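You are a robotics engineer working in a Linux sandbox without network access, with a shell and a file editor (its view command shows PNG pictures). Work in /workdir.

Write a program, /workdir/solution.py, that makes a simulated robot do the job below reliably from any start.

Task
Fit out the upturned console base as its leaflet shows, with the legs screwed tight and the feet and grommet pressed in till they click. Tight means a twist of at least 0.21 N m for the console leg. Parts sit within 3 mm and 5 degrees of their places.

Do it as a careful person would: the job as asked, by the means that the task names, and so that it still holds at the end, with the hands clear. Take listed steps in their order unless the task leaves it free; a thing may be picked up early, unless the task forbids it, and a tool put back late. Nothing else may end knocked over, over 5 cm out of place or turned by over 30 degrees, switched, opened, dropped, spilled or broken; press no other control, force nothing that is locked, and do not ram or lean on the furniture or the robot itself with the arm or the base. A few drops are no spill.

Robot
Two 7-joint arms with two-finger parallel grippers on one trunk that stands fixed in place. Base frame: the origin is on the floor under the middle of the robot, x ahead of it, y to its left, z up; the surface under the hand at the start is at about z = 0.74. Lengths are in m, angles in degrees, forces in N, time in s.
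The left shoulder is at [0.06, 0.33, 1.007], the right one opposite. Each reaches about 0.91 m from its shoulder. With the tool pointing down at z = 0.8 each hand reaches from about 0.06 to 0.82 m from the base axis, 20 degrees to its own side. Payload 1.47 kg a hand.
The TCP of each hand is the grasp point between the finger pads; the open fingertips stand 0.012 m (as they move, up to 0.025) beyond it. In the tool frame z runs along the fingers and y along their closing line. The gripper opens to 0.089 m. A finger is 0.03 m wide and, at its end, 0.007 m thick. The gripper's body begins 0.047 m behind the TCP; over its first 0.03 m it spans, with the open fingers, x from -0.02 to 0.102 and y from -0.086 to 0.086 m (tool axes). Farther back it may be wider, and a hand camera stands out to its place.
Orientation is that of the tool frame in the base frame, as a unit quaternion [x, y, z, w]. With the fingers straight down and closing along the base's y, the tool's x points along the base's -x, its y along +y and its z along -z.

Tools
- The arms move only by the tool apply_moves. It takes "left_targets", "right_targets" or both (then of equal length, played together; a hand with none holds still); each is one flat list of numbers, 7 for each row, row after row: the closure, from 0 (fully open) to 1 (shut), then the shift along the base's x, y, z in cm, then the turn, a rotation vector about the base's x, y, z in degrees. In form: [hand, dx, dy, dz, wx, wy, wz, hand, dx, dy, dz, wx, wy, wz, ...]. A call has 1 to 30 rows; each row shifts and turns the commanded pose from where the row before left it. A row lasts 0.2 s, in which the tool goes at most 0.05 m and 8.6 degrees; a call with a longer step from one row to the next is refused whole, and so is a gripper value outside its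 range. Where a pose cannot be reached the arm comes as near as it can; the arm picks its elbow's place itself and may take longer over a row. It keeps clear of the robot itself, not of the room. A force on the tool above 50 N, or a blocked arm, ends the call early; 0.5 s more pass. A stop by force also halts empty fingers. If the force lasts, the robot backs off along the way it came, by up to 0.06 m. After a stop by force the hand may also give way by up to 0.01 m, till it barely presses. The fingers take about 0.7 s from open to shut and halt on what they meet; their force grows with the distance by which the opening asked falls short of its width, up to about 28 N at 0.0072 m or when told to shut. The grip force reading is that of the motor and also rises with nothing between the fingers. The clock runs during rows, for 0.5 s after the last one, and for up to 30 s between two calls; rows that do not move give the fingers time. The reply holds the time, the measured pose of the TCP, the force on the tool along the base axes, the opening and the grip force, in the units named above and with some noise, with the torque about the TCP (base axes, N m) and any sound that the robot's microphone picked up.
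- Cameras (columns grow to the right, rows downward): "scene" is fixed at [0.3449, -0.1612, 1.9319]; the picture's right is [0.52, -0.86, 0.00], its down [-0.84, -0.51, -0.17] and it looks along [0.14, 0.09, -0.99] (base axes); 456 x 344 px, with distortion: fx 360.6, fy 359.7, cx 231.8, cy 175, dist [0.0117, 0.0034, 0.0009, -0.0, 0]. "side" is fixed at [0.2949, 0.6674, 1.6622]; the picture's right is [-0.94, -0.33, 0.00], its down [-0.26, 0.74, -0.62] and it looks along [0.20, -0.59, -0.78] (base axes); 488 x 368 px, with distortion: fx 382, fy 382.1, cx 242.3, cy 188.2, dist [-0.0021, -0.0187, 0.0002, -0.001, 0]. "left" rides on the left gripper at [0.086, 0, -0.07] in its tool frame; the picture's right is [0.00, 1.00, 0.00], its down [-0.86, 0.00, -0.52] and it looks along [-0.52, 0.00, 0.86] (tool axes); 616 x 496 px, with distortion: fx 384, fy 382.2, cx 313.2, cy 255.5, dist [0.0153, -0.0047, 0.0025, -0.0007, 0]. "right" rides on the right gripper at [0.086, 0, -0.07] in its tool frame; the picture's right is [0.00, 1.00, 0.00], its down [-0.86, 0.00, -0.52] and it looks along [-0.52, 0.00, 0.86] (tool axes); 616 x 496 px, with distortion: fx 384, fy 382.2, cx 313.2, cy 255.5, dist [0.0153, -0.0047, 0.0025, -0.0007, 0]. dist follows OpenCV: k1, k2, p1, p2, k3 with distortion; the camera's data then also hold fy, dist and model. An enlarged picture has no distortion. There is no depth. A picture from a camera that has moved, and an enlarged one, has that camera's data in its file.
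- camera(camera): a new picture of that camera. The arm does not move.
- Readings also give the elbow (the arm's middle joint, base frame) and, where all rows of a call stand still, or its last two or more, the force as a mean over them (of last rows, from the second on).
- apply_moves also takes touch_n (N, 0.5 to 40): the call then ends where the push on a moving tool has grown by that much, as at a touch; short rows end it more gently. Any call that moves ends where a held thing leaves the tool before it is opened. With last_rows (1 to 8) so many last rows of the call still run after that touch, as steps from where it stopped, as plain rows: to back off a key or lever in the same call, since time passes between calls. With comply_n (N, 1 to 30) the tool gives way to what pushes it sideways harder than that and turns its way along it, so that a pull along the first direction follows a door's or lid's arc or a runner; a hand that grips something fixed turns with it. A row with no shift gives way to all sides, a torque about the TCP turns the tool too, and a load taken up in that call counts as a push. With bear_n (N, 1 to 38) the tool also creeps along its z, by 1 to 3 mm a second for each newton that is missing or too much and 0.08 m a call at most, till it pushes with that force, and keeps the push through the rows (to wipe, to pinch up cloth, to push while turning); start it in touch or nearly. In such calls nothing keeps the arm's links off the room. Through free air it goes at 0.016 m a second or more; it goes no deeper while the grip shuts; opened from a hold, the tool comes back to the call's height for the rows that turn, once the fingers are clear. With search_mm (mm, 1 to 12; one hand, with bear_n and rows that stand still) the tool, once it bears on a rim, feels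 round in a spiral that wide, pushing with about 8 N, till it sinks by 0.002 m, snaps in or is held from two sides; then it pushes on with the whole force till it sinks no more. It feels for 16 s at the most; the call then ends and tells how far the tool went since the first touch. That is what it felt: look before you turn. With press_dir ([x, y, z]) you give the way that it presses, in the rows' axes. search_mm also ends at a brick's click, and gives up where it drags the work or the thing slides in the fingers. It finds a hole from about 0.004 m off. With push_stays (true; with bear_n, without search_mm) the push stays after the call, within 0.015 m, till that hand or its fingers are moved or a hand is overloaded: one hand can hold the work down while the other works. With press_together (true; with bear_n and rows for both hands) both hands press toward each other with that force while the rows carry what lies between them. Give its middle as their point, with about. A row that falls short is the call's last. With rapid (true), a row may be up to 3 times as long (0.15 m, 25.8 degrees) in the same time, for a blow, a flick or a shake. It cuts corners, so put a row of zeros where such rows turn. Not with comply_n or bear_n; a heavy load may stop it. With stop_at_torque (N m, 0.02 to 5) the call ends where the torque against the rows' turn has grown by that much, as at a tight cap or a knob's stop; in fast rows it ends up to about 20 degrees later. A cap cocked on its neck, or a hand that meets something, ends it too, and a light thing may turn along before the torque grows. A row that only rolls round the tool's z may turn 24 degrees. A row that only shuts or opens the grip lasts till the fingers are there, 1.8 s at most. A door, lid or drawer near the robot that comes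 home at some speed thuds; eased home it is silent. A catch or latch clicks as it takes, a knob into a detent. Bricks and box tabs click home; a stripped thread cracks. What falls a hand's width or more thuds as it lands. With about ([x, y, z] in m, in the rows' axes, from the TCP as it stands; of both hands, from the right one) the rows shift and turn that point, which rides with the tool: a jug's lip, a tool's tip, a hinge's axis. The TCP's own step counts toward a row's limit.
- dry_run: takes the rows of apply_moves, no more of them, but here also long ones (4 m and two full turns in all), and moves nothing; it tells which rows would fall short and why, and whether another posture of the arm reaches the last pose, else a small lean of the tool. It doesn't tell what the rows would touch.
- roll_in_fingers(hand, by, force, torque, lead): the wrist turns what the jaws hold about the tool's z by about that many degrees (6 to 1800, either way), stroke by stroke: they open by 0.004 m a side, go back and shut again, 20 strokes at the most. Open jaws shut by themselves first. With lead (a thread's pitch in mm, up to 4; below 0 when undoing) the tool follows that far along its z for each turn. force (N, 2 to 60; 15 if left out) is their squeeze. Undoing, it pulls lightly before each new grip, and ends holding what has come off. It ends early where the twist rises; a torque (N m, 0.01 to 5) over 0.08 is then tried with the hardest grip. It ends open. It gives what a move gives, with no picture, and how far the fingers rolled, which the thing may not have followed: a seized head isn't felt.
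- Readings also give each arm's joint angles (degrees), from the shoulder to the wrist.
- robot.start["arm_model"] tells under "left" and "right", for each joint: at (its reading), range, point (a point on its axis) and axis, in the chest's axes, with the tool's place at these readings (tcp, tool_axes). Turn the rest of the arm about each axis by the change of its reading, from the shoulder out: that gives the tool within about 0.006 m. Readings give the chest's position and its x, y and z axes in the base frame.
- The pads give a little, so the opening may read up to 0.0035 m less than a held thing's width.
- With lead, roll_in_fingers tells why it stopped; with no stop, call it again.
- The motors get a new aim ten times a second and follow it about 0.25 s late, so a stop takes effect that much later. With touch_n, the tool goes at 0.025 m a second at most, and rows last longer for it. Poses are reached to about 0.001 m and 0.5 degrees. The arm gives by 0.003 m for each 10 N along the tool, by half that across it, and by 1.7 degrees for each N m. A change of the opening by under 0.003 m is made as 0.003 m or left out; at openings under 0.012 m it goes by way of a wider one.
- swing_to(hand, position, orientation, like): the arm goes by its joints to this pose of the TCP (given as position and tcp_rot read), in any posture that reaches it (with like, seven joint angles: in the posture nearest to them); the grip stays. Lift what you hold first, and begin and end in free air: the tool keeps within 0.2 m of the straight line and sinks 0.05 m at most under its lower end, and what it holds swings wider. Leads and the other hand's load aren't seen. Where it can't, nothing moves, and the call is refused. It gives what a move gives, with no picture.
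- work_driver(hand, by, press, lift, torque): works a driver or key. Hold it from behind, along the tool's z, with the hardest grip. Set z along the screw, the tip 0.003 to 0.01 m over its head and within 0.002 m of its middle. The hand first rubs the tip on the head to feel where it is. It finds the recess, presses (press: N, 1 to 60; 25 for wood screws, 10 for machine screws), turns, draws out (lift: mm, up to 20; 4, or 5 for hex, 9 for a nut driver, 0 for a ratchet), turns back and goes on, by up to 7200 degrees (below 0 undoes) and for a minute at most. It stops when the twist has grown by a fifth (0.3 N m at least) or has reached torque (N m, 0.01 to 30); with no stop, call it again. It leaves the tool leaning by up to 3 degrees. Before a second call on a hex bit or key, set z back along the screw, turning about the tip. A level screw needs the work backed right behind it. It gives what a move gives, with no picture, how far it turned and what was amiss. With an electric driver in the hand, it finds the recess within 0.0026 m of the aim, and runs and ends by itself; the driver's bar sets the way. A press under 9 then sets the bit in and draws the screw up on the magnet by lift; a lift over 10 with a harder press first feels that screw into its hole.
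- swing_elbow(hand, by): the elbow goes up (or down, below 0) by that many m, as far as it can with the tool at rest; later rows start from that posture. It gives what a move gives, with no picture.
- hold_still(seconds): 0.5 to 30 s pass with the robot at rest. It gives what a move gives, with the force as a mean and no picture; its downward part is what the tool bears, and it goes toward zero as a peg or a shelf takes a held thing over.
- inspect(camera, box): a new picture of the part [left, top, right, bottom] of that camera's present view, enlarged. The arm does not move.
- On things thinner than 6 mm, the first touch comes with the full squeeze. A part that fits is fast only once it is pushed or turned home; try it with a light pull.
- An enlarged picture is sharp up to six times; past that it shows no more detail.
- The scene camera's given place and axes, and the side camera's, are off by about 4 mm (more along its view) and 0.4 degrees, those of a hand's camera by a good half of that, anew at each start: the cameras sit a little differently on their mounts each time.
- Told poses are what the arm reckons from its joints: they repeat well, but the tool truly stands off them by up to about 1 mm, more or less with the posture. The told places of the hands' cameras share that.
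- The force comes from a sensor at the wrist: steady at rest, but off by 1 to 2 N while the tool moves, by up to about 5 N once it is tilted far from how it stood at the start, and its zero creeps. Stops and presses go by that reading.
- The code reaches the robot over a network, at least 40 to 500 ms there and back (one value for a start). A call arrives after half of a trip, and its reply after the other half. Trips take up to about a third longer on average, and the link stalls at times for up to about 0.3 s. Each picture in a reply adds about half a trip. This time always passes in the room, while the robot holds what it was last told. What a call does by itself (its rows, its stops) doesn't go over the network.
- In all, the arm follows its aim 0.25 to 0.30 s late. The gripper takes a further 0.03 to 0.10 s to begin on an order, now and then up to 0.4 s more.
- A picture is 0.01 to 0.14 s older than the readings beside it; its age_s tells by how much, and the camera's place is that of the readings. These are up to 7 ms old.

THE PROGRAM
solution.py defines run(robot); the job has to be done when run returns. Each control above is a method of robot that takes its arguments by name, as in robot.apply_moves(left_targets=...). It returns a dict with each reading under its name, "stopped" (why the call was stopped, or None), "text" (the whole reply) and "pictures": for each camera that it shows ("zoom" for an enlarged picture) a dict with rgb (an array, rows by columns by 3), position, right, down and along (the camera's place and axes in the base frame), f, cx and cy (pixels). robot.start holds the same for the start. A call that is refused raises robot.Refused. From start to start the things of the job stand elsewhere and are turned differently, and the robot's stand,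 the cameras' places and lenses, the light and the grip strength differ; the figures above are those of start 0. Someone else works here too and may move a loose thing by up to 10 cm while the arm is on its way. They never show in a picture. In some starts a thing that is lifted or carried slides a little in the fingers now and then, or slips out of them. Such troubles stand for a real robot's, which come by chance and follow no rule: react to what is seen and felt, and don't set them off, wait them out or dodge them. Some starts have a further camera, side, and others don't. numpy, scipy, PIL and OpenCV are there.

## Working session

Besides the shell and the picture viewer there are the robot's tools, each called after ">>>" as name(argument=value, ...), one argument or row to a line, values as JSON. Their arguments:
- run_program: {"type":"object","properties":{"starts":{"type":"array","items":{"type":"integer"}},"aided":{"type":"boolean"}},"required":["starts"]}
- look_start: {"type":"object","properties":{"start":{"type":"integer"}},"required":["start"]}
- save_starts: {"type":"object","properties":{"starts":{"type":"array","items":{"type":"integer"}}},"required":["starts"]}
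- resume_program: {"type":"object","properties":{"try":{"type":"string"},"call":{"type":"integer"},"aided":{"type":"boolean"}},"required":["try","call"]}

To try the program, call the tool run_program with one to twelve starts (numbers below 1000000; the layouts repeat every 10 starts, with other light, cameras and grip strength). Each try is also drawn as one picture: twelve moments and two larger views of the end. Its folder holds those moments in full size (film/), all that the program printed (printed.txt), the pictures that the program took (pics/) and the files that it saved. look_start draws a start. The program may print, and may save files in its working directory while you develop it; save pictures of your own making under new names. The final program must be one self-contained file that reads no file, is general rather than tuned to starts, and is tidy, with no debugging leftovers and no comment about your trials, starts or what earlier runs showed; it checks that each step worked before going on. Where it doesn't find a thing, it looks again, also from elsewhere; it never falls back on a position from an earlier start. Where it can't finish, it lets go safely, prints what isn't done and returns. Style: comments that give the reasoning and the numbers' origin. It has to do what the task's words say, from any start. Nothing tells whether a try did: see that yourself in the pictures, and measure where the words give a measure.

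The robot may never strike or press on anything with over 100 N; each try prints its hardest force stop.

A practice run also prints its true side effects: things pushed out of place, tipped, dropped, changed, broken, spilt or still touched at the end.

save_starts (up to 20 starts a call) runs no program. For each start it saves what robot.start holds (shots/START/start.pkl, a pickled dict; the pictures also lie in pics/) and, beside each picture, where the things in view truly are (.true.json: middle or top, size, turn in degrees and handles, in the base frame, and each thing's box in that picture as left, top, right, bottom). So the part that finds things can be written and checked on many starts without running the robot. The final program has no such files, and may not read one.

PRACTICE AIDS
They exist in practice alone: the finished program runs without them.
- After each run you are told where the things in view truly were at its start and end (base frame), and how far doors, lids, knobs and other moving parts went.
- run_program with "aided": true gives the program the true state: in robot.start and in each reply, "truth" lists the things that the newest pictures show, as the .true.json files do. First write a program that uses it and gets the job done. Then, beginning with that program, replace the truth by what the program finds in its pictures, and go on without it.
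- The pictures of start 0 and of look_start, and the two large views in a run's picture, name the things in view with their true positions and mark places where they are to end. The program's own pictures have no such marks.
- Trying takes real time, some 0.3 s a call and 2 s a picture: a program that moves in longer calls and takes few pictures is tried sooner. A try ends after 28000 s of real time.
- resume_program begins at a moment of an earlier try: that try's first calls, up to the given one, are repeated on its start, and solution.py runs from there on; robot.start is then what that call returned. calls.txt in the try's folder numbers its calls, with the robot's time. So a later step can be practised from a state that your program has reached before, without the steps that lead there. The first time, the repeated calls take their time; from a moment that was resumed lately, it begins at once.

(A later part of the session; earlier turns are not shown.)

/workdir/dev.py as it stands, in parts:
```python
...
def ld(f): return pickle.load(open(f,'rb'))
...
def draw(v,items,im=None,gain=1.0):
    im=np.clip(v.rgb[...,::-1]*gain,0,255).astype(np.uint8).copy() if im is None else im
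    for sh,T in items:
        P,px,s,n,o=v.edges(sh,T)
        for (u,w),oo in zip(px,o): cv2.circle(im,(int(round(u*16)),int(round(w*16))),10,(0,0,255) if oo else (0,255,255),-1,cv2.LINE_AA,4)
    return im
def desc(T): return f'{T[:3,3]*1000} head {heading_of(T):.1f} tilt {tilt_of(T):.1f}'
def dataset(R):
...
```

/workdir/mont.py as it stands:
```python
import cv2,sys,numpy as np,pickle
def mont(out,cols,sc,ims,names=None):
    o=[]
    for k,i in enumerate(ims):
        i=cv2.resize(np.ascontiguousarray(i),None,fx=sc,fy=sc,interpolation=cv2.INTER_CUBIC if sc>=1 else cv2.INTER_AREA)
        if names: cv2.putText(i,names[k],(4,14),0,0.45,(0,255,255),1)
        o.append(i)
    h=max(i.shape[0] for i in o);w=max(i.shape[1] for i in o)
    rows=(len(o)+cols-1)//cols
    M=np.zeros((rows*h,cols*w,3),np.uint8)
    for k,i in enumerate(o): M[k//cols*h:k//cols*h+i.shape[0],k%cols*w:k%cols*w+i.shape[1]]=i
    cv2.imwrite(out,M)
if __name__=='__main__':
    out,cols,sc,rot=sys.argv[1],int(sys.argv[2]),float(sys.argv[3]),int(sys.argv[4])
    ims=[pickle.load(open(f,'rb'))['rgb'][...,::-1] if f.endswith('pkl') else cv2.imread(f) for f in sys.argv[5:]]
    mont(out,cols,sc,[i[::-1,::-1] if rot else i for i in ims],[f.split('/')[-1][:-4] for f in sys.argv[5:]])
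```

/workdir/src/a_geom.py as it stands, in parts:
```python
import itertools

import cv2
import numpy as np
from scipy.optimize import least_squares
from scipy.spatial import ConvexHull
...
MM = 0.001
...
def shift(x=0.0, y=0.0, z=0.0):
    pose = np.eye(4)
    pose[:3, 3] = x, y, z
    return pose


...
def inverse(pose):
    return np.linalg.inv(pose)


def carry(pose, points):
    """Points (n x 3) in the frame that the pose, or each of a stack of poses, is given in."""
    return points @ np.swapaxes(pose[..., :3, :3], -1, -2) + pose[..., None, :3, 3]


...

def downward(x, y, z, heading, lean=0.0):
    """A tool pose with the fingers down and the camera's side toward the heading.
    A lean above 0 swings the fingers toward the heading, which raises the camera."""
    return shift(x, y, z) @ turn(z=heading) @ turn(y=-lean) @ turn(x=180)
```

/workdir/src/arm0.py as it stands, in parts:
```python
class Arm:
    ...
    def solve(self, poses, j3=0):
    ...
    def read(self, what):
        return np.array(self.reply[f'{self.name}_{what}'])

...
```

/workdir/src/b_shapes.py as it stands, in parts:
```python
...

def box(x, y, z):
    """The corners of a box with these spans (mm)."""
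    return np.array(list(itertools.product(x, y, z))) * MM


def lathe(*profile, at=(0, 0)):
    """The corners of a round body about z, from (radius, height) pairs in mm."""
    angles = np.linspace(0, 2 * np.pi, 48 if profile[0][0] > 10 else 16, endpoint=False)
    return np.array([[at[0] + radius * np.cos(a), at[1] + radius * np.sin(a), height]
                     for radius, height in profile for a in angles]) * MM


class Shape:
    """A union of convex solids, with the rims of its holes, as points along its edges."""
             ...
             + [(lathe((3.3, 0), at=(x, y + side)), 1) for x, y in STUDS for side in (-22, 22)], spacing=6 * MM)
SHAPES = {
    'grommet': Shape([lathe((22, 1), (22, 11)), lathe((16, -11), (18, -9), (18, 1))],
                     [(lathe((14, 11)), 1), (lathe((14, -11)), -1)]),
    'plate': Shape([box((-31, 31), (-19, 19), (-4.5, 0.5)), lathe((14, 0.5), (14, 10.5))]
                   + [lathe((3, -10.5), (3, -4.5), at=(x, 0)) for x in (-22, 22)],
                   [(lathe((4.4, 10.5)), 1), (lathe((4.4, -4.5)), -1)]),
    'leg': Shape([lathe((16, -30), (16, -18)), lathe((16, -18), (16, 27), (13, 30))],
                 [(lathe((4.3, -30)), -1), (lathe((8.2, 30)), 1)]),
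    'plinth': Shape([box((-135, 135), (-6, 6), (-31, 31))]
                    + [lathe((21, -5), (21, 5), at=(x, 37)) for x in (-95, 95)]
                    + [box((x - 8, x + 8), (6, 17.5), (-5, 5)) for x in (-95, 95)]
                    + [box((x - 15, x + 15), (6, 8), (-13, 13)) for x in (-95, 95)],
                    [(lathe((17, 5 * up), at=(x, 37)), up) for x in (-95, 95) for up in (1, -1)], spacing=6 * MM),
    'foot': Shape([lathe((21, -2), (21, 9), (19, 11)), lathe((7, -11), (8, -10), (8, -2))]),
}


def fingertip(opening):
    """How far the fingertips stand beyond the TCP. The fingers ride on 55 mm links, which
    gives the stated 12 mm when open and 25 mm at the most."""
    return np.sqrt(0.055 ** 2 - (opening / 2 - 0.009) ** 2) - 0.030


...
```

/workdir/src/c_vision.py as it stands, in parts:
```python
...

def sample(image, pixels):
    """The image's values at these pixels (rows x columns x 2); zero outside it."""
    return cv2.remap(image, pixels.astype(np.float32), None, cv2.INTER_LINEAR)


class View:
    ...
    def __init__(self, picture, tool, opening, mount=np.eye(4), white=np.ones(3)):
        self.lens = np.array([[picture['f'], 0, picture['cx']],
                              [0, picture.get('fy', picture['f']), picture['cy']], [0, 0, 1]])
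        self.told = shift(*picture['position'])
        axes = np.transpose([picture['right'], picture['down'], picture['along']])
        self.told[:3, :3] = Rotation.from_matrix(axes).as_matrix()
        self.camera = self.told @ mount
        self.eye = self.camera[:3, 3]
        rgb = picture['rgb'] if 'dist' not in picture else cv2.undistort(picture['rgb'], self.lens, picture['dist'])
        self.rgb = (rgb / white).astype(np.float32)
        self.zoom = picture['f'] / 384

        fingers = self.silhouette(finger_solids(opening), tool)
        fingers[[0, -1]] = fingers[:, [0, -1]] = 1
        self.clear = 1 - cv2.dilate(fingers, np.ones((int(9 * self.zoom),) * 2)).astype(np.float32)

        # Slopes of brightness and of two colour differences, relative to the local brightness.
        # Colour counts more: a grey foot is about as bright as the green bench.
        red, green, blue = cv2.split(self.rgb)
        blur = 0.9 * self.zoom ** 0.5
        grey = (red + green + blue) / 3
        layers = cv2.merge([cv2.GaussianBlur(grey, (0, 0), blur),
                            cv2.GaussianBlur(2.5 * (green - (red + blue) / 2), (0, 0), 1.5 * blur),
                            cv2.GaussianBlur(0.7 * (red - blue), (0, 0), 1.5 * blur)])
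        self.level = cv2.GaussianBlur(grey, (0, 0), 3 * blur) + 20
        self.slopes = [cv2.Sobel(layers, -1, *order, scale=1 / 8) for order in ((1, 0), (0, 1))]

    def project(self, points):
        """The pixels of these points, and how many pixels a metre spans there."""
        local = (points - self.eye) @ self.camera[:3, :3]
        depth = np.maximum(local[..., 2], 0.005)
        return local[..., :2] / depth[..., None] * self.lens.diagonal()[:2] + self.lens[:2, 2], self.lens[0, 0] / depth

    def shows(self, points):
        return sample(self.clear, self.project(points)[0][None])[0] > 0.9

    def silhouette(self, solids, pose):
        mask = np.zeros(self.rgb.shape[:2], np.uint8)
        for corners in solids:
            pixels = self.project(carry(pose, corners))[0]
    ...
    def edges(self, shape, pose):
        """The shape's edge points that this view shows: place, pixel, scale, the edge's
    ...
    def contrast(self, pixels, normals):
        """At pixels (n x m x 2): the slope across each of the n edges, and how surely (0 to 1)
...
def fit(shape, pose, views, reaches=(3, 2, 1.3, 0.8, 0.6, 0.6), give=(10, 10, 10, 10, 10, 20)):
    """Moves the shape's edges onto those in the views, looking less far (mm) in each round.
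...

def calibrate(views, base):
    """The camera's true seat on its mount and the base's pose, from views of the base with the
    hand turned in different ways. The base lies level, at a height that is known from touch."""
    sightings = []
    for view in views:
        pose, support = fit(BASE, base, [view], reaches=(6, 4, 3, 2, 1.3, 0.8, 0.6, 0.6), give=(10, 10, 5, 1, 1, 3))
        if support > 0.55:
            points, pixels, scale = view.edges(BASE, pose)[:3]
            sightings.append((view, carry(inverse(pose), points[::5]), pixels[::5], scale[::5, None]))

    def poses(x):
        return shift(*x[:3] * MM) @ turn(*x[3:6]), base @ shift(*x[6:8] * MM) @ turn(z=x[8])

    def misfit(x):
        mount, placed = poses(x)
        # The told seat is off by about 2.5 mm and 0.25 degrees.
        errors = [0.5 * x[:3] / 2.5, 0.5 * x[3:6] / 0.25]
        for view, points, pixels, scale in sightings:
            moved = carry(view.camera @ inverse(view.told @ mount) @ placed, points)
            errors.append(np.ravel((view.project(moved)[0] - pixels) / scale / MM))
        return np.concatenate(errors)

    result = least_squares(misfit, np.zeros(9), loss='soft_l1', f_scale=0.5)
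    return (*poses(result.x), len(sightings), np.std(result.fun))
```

```bash
cd /workdir; grep -o "dict_keys.*" runs/007_start5/printed.txt | cut -c300-; python3 - <<'E'
import re
s=open('src/b_shapes.py').read()
a=s.index("SHAPES = {");b=s.index("def fingertip")
s=s[:a]+'''SHAPES = {
    'grommet': Shape([lathe((22, 2), (22, 11)), lathe((16, -11), (18, -9), (18, 2))],
                     [(lathe((14, 11)), 1), (lathe((14, -11)), -1)]),
    'plate': Shape([box((-31, 31), (-19, 19), (-3.5, 1.5)), lathe((14, 1.5), (14, 10.5))]
                   + [lathe((2, -10.5), (3, -9.5), (3, -3.5), at=(x, 0)) for x in (-22, 22)],
                   [(lathe((4.4, 10.5)), 1), (lathe((4.4, -3.5)), -1)]),
    'leg': Shape([lathe((16, -30), (16, -18)), lathe((16, -18), (16, 27), (13, 30))],
                 [(lathe((4.3, -30)), -1), (lathe((8.2, 30)), 1)]),
    'plinth': Shape([box((-135, 135), (-6, 6), (-31, 31))]
                    + [lathe((20.5, -8), (20.5, 2), at=(x, 37.5)) for x in (-95, 95)]
                    + [box((x - 8, x + 8), (6, 18.5), (-8, 2)) for x in (-95, 95)]
                    + [box((x - 15, x + 15), (6, 7.5), (-16, 10)) for x in (-95, 95)],
                    [(lathe((16.5, 5 * up - 3), at=(x, 37.5)), up) for x in (-95, 95) for up in (1, -1)], spacing=6 * MM),
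    'foot': Shape([lathe((21, -1), (21, 9), (19, 11)), lathe((7, -11), (8, -10), (8, -1))]),
}


'''+s[b:]
open('src/b_shapes.py','w').write(s)
E
cat > c4.py <<'E'
from dev import *
def colours(v):
    red, green, blue = cv2.split(np.log(cv2.GaussianBlur(v.rgb, (0, 0), 1.5) + 8))
    tint, warmth = green - (red + blue) / 2, red - blue
    bench = (tint > 0.05) & (warmth < 0.28)
    wood = (tint > 0.03) & (tint < .17) & (warmth >= 0.28)
    brass = (tint >= 0.17) & (warmth > 0.6)
    rd = (tint <= 0.03) & (warmth >= 0.22)
    grey = (tint <= 0.05) & (warmth < 0.22)
    dark=grey&(green<np.median(green[bench])+0.25)
    return dict(bench=bench,wood=wood,brass=brass,red=rd,light=grey&~dark,dark=dark)
X,Y=np.meshgrid(np.arange(0.15,1.05,0.002),np.arange(-0.75,0.65,0.002),indexing='ij')
ims=[]
for R in ('runs/006_start6','runs/006_start8','runs/006_start22'):
    T,D=dataset(R);vs=D['left']['views']+D['right']['views'];cs=[colours(v) for v in vs]
    for z in (0.752,0.80):
        P=np.dstack([X,Y,X*0+z]);n=1e-6;acc=0
        for v,c in zip(vs,cs):
            px=v.project(P)[0];w=sample(v.clear,px);n=n+w
            col=sum(c[k][...,None]*np.float32(q) for k,q in dict(bench=(0,140,0),wood=(60,140,190),brass=(0,255,255),red=(0,0,255),light=(255,255,255),dark=(255,0,0)).items())
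            acc=acc+sample(col,px)*w[...,None]
        ims.append((acc/n[...,None]).astype(np.uint8)[::-1,::-1])
mont('v/a.png',2,1.3,ims)
E
python3 c4.py
```

```text
h', 'right_finger_force', 'right_joint angles', 'right_elbow', 'chest position', 'chest axes', 'fingers rolled', 'strokes', 'truth', 'pictures'])
```

View /workdir/v/a.png

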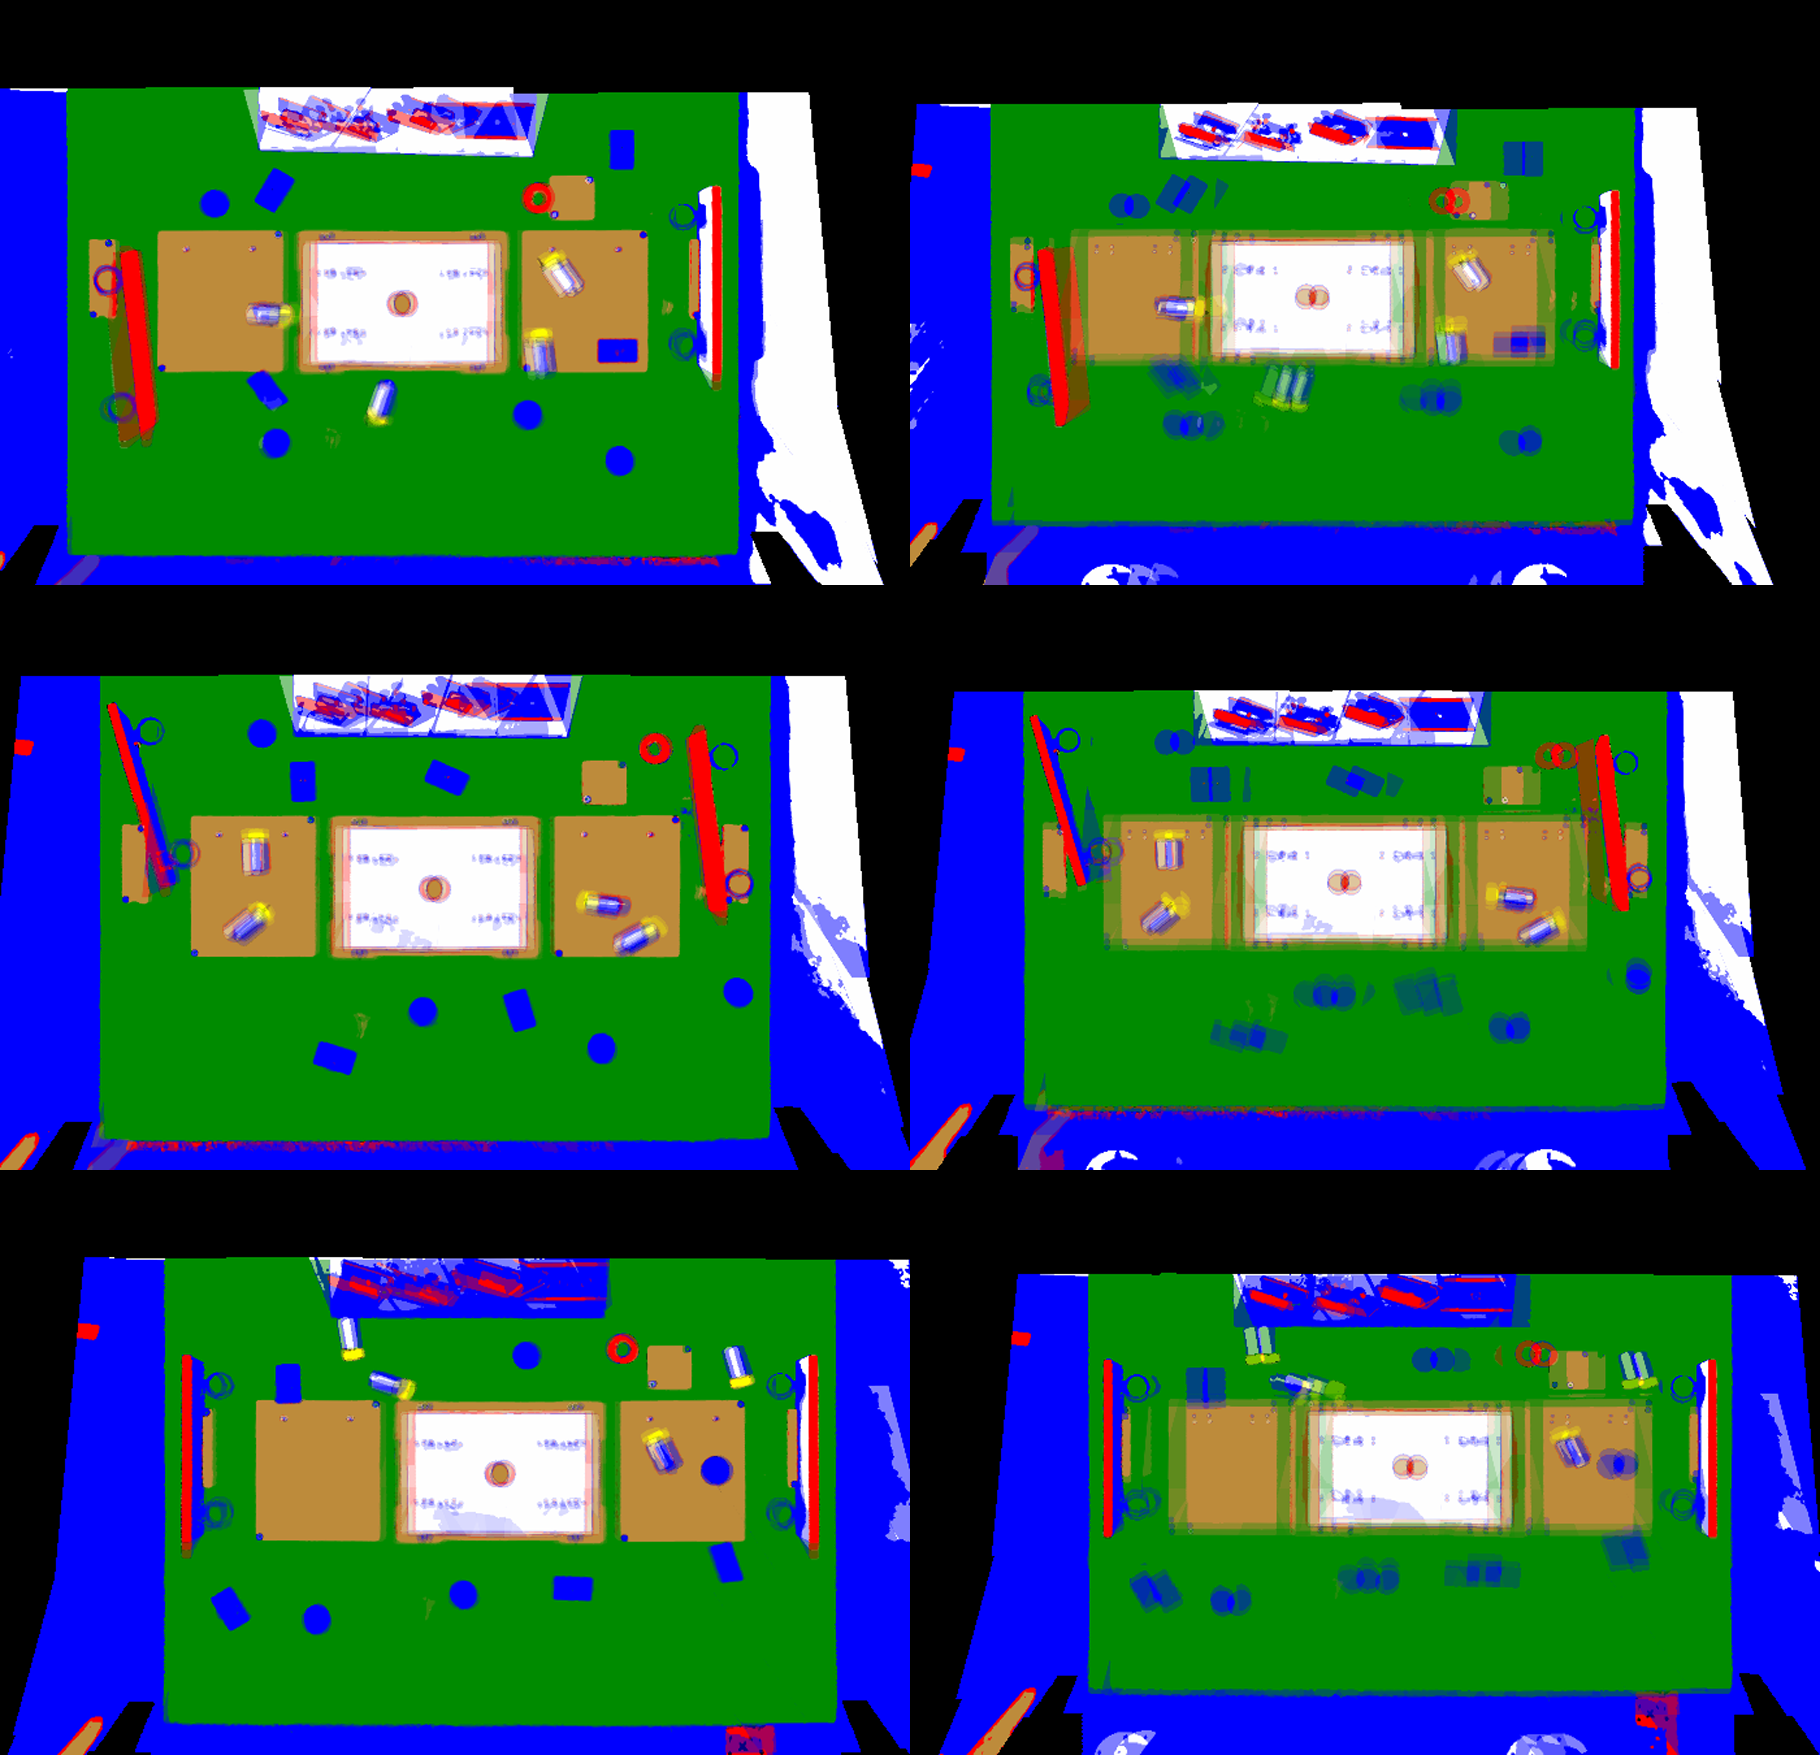

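```bash
cd /workdir; python3 - <<'E'
s=open('src/c_vision.py').read()
s=s.replace('''        self.slopes = [cv2.Sobel(layers, -1, *order, scale=1 / 8) for order in ((1, 0), (0, 1))]
''','''        self.slopes = [cv2.Sobel(layers, -1, *order, scale=1 / 8) for order in ((1, 0), (0, 1))]

    @cached_property
    def colours(self):
        """A mask for each of COLOURS. The limits lie between the materials' log colour ratios once
        the base is made white: bench (0.11, 0.05), plywood (0.06, 0.5), brass (0.37, 1.2),
        grommet and plinth (-0.02, 0.45), steel and black or grey plastic (0, 0)."""
        red, green, blue = cv2.split(np.log(cv2.GaussianBlur(self.rgb, (0, 0), 1.5) + 8))
        tint, warmth = green - (red + blue) / 2, red - blue
        bench, grey = (tint > 0.05) & (warmth < 0.28), (tint <= 0.05) & (warmth < 0.22)
        light = green > np.median(green[bench] if bench.any() else green) + 0.25
        return np.dstack([bench, (tint > 0.03) & (tint < 0.17) & (warmth >= 0.28), (tint >= 0.17) & (warmth > 0.6),
                          (tint <= 0.03) & (warmth >= 0.22), grey & ~light, grey & light]).astype(np.float32)
''')
s=s.replace('''def sample(image, pixels):''','''COLOURS = 'green', 'wood', 'brass', 'red', 'dark', 'light'


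def sample(image, pixels):''')
s=s.replace('''def calibrate(views, base):''','''def search(shape, poses, offsets, views, keep=2):
    """Tries each pose at each offset, and returns those that put most of the edges on edges."""
    tried = []
    for pose in poses:
        score = np.zeros(len(offsets))
        for view in views:
            points, _, _, normals, _ = view.edges(shape, pose)
            if len(points):
                some = slice(0, None, 1 + len(points) // 70)
                score += view.contrast(view.project(points[some, None] + offsets)[0], normals[some])[1].mean(axis=0)
        tried.append((score.max(), shift(*offsets[score.argmax()]) @ pose))
    return [pose for _, pose in sorted(tried, key=lambda item: -item[0])[:keep]]


def calibrate(views, base):''')
open('src/c_vision.py','w').write(s)
s=open('src/a_geom.py').read()
s=s.replace("import itertools\n","import itertools\nfrom dataclasses import dataclass, field\nfrom functools import cache, cached_property\n")
s=s.replace("from scipy.optimize","from scipy import ndimage\nfrom scipy.optimize")
s=s.replace('''def downward(''','''def lattice(x, y, z):
    """All combinations of these coordinates (mm), as points."""
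    return np.array(list(itertools.product(x, y, z))) * MM


def downward(''')
open('src/a_geom.py','w').write(s)
s=open('src/b_shapes.py').read()
s=s.replace('''def box(x, y, z):
    """The corners of a box with these spans (mm)."""
    return np.array(list(itertools.product(x, y, z))) * MM


''','').replace('box(','lattice(')
open('src/b_shapes.py','w').write(s)
E
cat > c5.py <<'E'
from dev import *
# heights of pins, rails, block, jig; leaflet
T,D=dataset('runs/006_start8');vs=D['left']['views']+D['right']['views']+D['left']['cal']+D['right']['cal']
m=np.load('runs/005_start11/mount_left.npy');v5=[view(f'runs/005_start11/pl{n}.pkl',m) for n in ('0','1','2','3','4','5','0z','2z','4z','3z','5z')]
def best(sh,p,vs,zs,r=6):
    P=search(sh,[shift(*p)],lattice(np.arange(-r,r+1,1.),np.arange(-r,r+1,1.),zs),vs)[0];P,s=fit(sh,P,vs,give=(5,5,5,.1,.1,.1),reaches=(1,.6,.6));print(desc(P),s);return sh,P
it=[best(Shape([lattice((-30,30),(-30,30),(-.2,0))]),(.745,-.28,.74),vs,range(8,26))]
it+=[best(Shape([lathe((4,-.2),(4,0))]),(.658,-.02+.286,.74),vs,range(14,34),10)]
it5=[best(Shape([lattice((-55,55),(-4,4),(-.2,0))]),(.62,-.12+.451,.74),v5,range(6,26))]
for h in (6,8,10,12): it5+=[best(Shape([lathe((4,0),(4,h))]),(.658,-.12+.286,.751),v5,[0],12)]
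mont('v/a.png',3,1,[draw(v,it) for v in (vs[4],vs[10],vs[2])]+[draw(v,it5[:1]) for v in (v5[2],v5[3],v5[5])])
E
python3 c5.py; python3 - <<'E'
import pickle,numpy as np,cv2
from mont import mont
ims=[]
for i in (0,4):
    d=pickle.load(open(f'/workdir/shots/{i}/start.pkl','rb'))
    ims+=[d['pictures'][c]['rgb'][...,::-1] for c in('scene','side')]
mont('/workdir/v/b.png',2,2,ims)
E
```

```text
[ 742.93 -278.51  757.33] head -0.0 tilt 0.0 0.47728277835630606
[664.18 260.66 772.87] head -0.0 tilt 0.0 0.22856820287357416
[613.78 328.84 753.85] head 0.0 tilt 0.0 0.4823363428295487
[661.39 174.66 750.33] head -0.0 tilt 0.0 0.3279105144277393
[646.98 173.53 751.27] head -0.0 tilt 0.0 0.282287832710161
[646.59 178.07 750.18] head 0.0 tilt 0.0 0.24873862584402756
[656.29 160.39 750.64] head -0.0 tilt 0.0 0.22439559075499038
```

View /workdir/v/a.png

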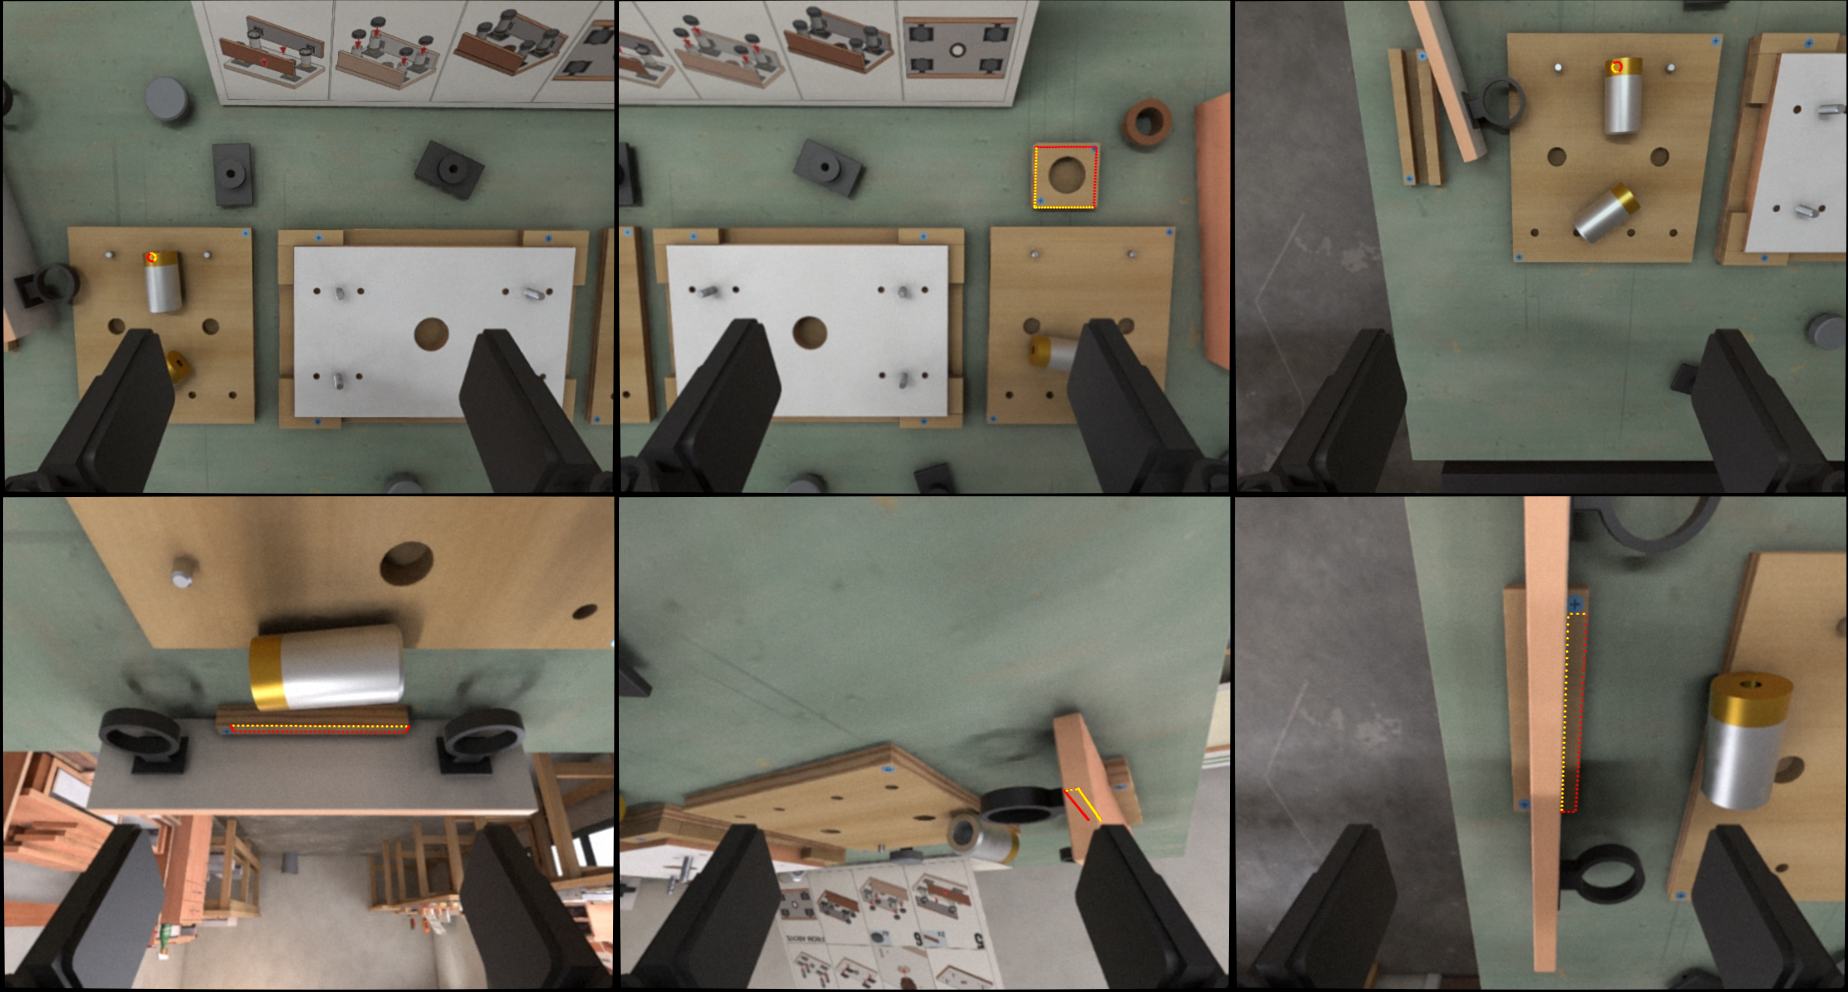

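View /workdir/v/b.png

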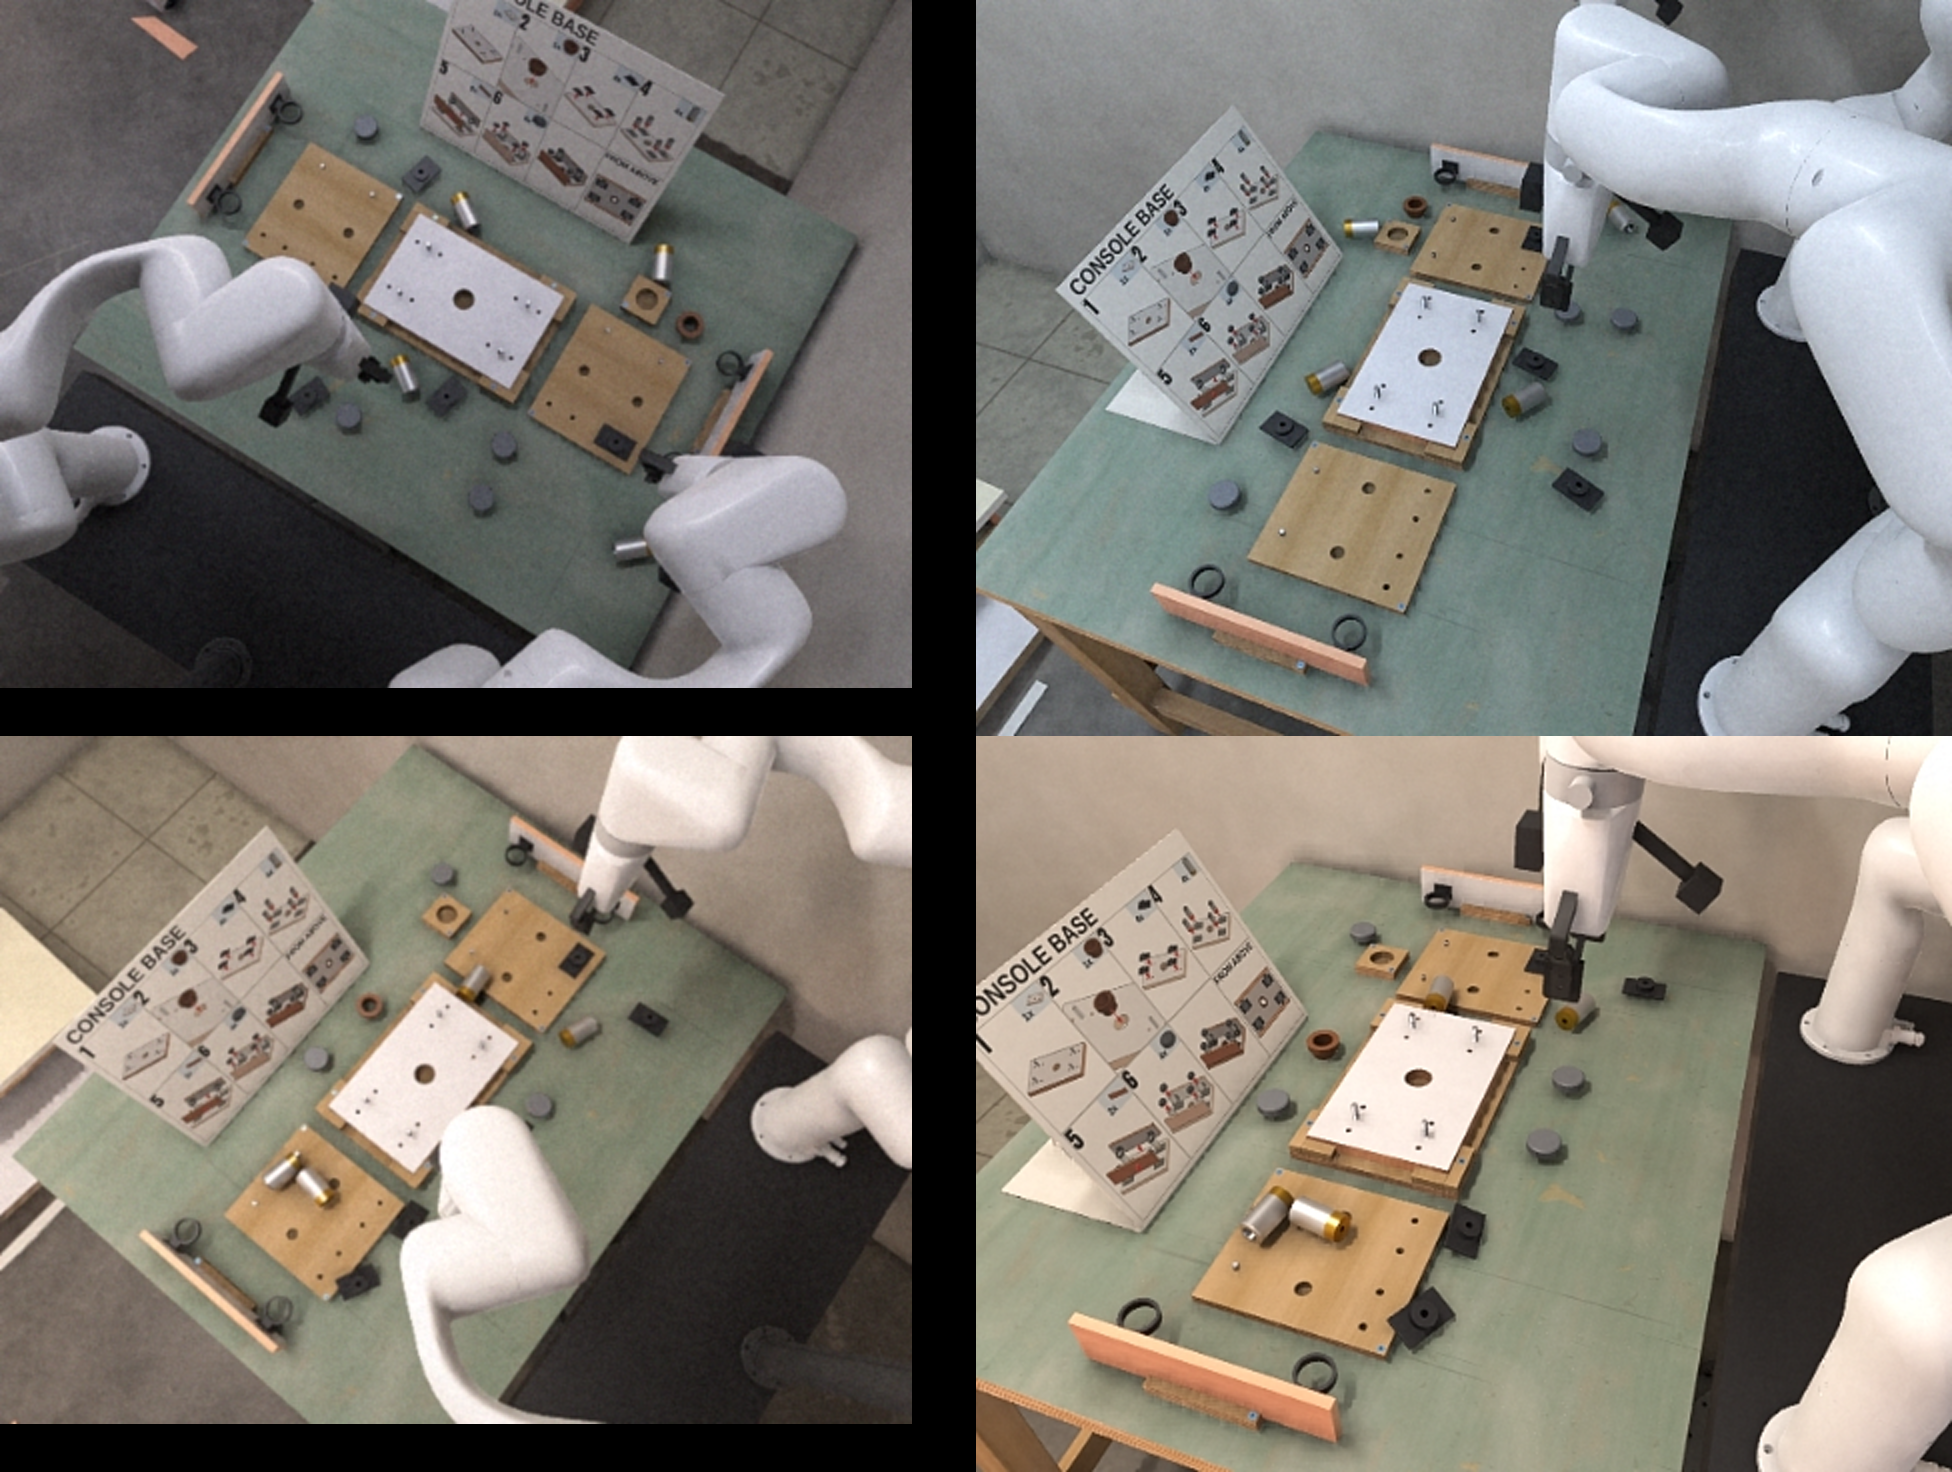

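```bash
cd /workdir; cat > c5.py <<'E'
from dev import *
d=ld('shots/0/start.pkl')
def ray(c,u,v):
    p=d['pictures'][c];r=np.array(p['along'])+np.array(p['right'])*(u-p['cx'])/p['f']+np.array(p['down'])*(v-p['cy'])/p['f'];return np.array(p['position']),r/np.linalg.norm(r)
def tri(*rs):
    A=sum(np.eye(3)-np.outer(r,r) for o,r in rs);b=sum((np.eye(3)-np.outer(r,r))@o for o,r in rs);return np.linalg.solve(A,b)*1000
print(tri(ray('side',128.5,53.5),ray('scene',361,46)),tri(ray('side',183.5,129),ray('scene',314,121)))
m=np.load('runs/005_start11/mount_left.npy');v5=[view(f'runs/005_start11/pl{n}.pkl',m) for n in ('0','2','4')]
def best(sh,p,vs,zs,r=6):
    P=search(sh,[shift(*p)],lattice(np.arange(-r,r+1,1.),np.arange(-r,r+1,1.),zs),vs)[0];P,s=fit(sh,P,vs,give=(5,5,5,.1,.1,.1),reaches=(1,.6,.6));print(desc(P),s);return sh,P
for r in (3,3.5,4):
  for h in (6,8,10,12): best(Shape([lathe((r,0),(r,h))]),(.667,-.12+.33,.751),v5,[0],8)
# camera cube, seen from the side in start 4
d=ld('shots/4/start.pkl');T=shift(*d['left_position']);T[:3,:3]=Rotation.from_quat(d['left_tcp_rot']).as_matrix()
for u,v in ((1703,913),(1722,880),(1700,862),(1676,895),(1617,825),(1622,840),(1514,868),(1520,812),(1548,1000),(1605,937),(1617,850)):
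    o,r=ray('side',(u-976)/2,(v-736)/2);o=carry(inverse(T),o[None])[0];r=r@T[:3,:3];print((o-r*o[1]/r[1])*1000)
E
python3 c5.py; python3 mont.py v/a.png 2 1.4 0 runs/005_start11/arm{0,1,2,3}_left.pkl runs/003_start0/side_foot.pkl runs/003_start0/side2_foot.pkl
```

```text
[ 962.2  -198.54 1017.58] [ 816.17 -200.69  753.26]
[663.83 210.08 750.19] head -0.0 tilt 0.0 0.42075818720877434
[663.6  210.12 750.24] head -0.0 tilt 0.0 0.5636673202611844
[663.66 209.8  749.73] head -0.0 tilt 0.0 0.5168761558860302
[663.13 209.82 750.54] head -0.0 tilt 0.0 0.417704571335601
[663.56 210.43 750.88] head -0.0 tilt 0.0 0.45316174236915013
[663.36 210.34 749.77] head -0.0 tilt 0.0 0.5104324379197882
[662.82 209.41 751.48] head -0.0 tilt 0.0 0.4181076469763667
[662.8  209.32 751.58] head -0.0 tilt 0.0 0.37444811240314585
[662.63 209.99 750.08] head -0.0 tilt 0.0 0.5376723374253188
[662.44 209.94 750.21] head -0.0 tilt 0.0 0.5742738625290795
[662.12 210.18 750.55] head -0.0 tilt 0.0 0.5552360690304767
[662.31 210.01 750.24] head -0.0 tilt 0.0 0.5068287274366481
[100.21   0.   -57.02]
[108.96   0.   -87.65]
[ 89.9    0.   -99.49]
[ 76.71   0.   -68.73]
[  22.81    0.   -119.03]
[  28.19    0.   -107.57]
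[-57.87   0.   -68.88]
[ -55.05    0.   -117.83]
[-19.66  -0.    57.19]
[ 24.92   0.   -19.29]
[ 25.34  -0.   -98.73]
```

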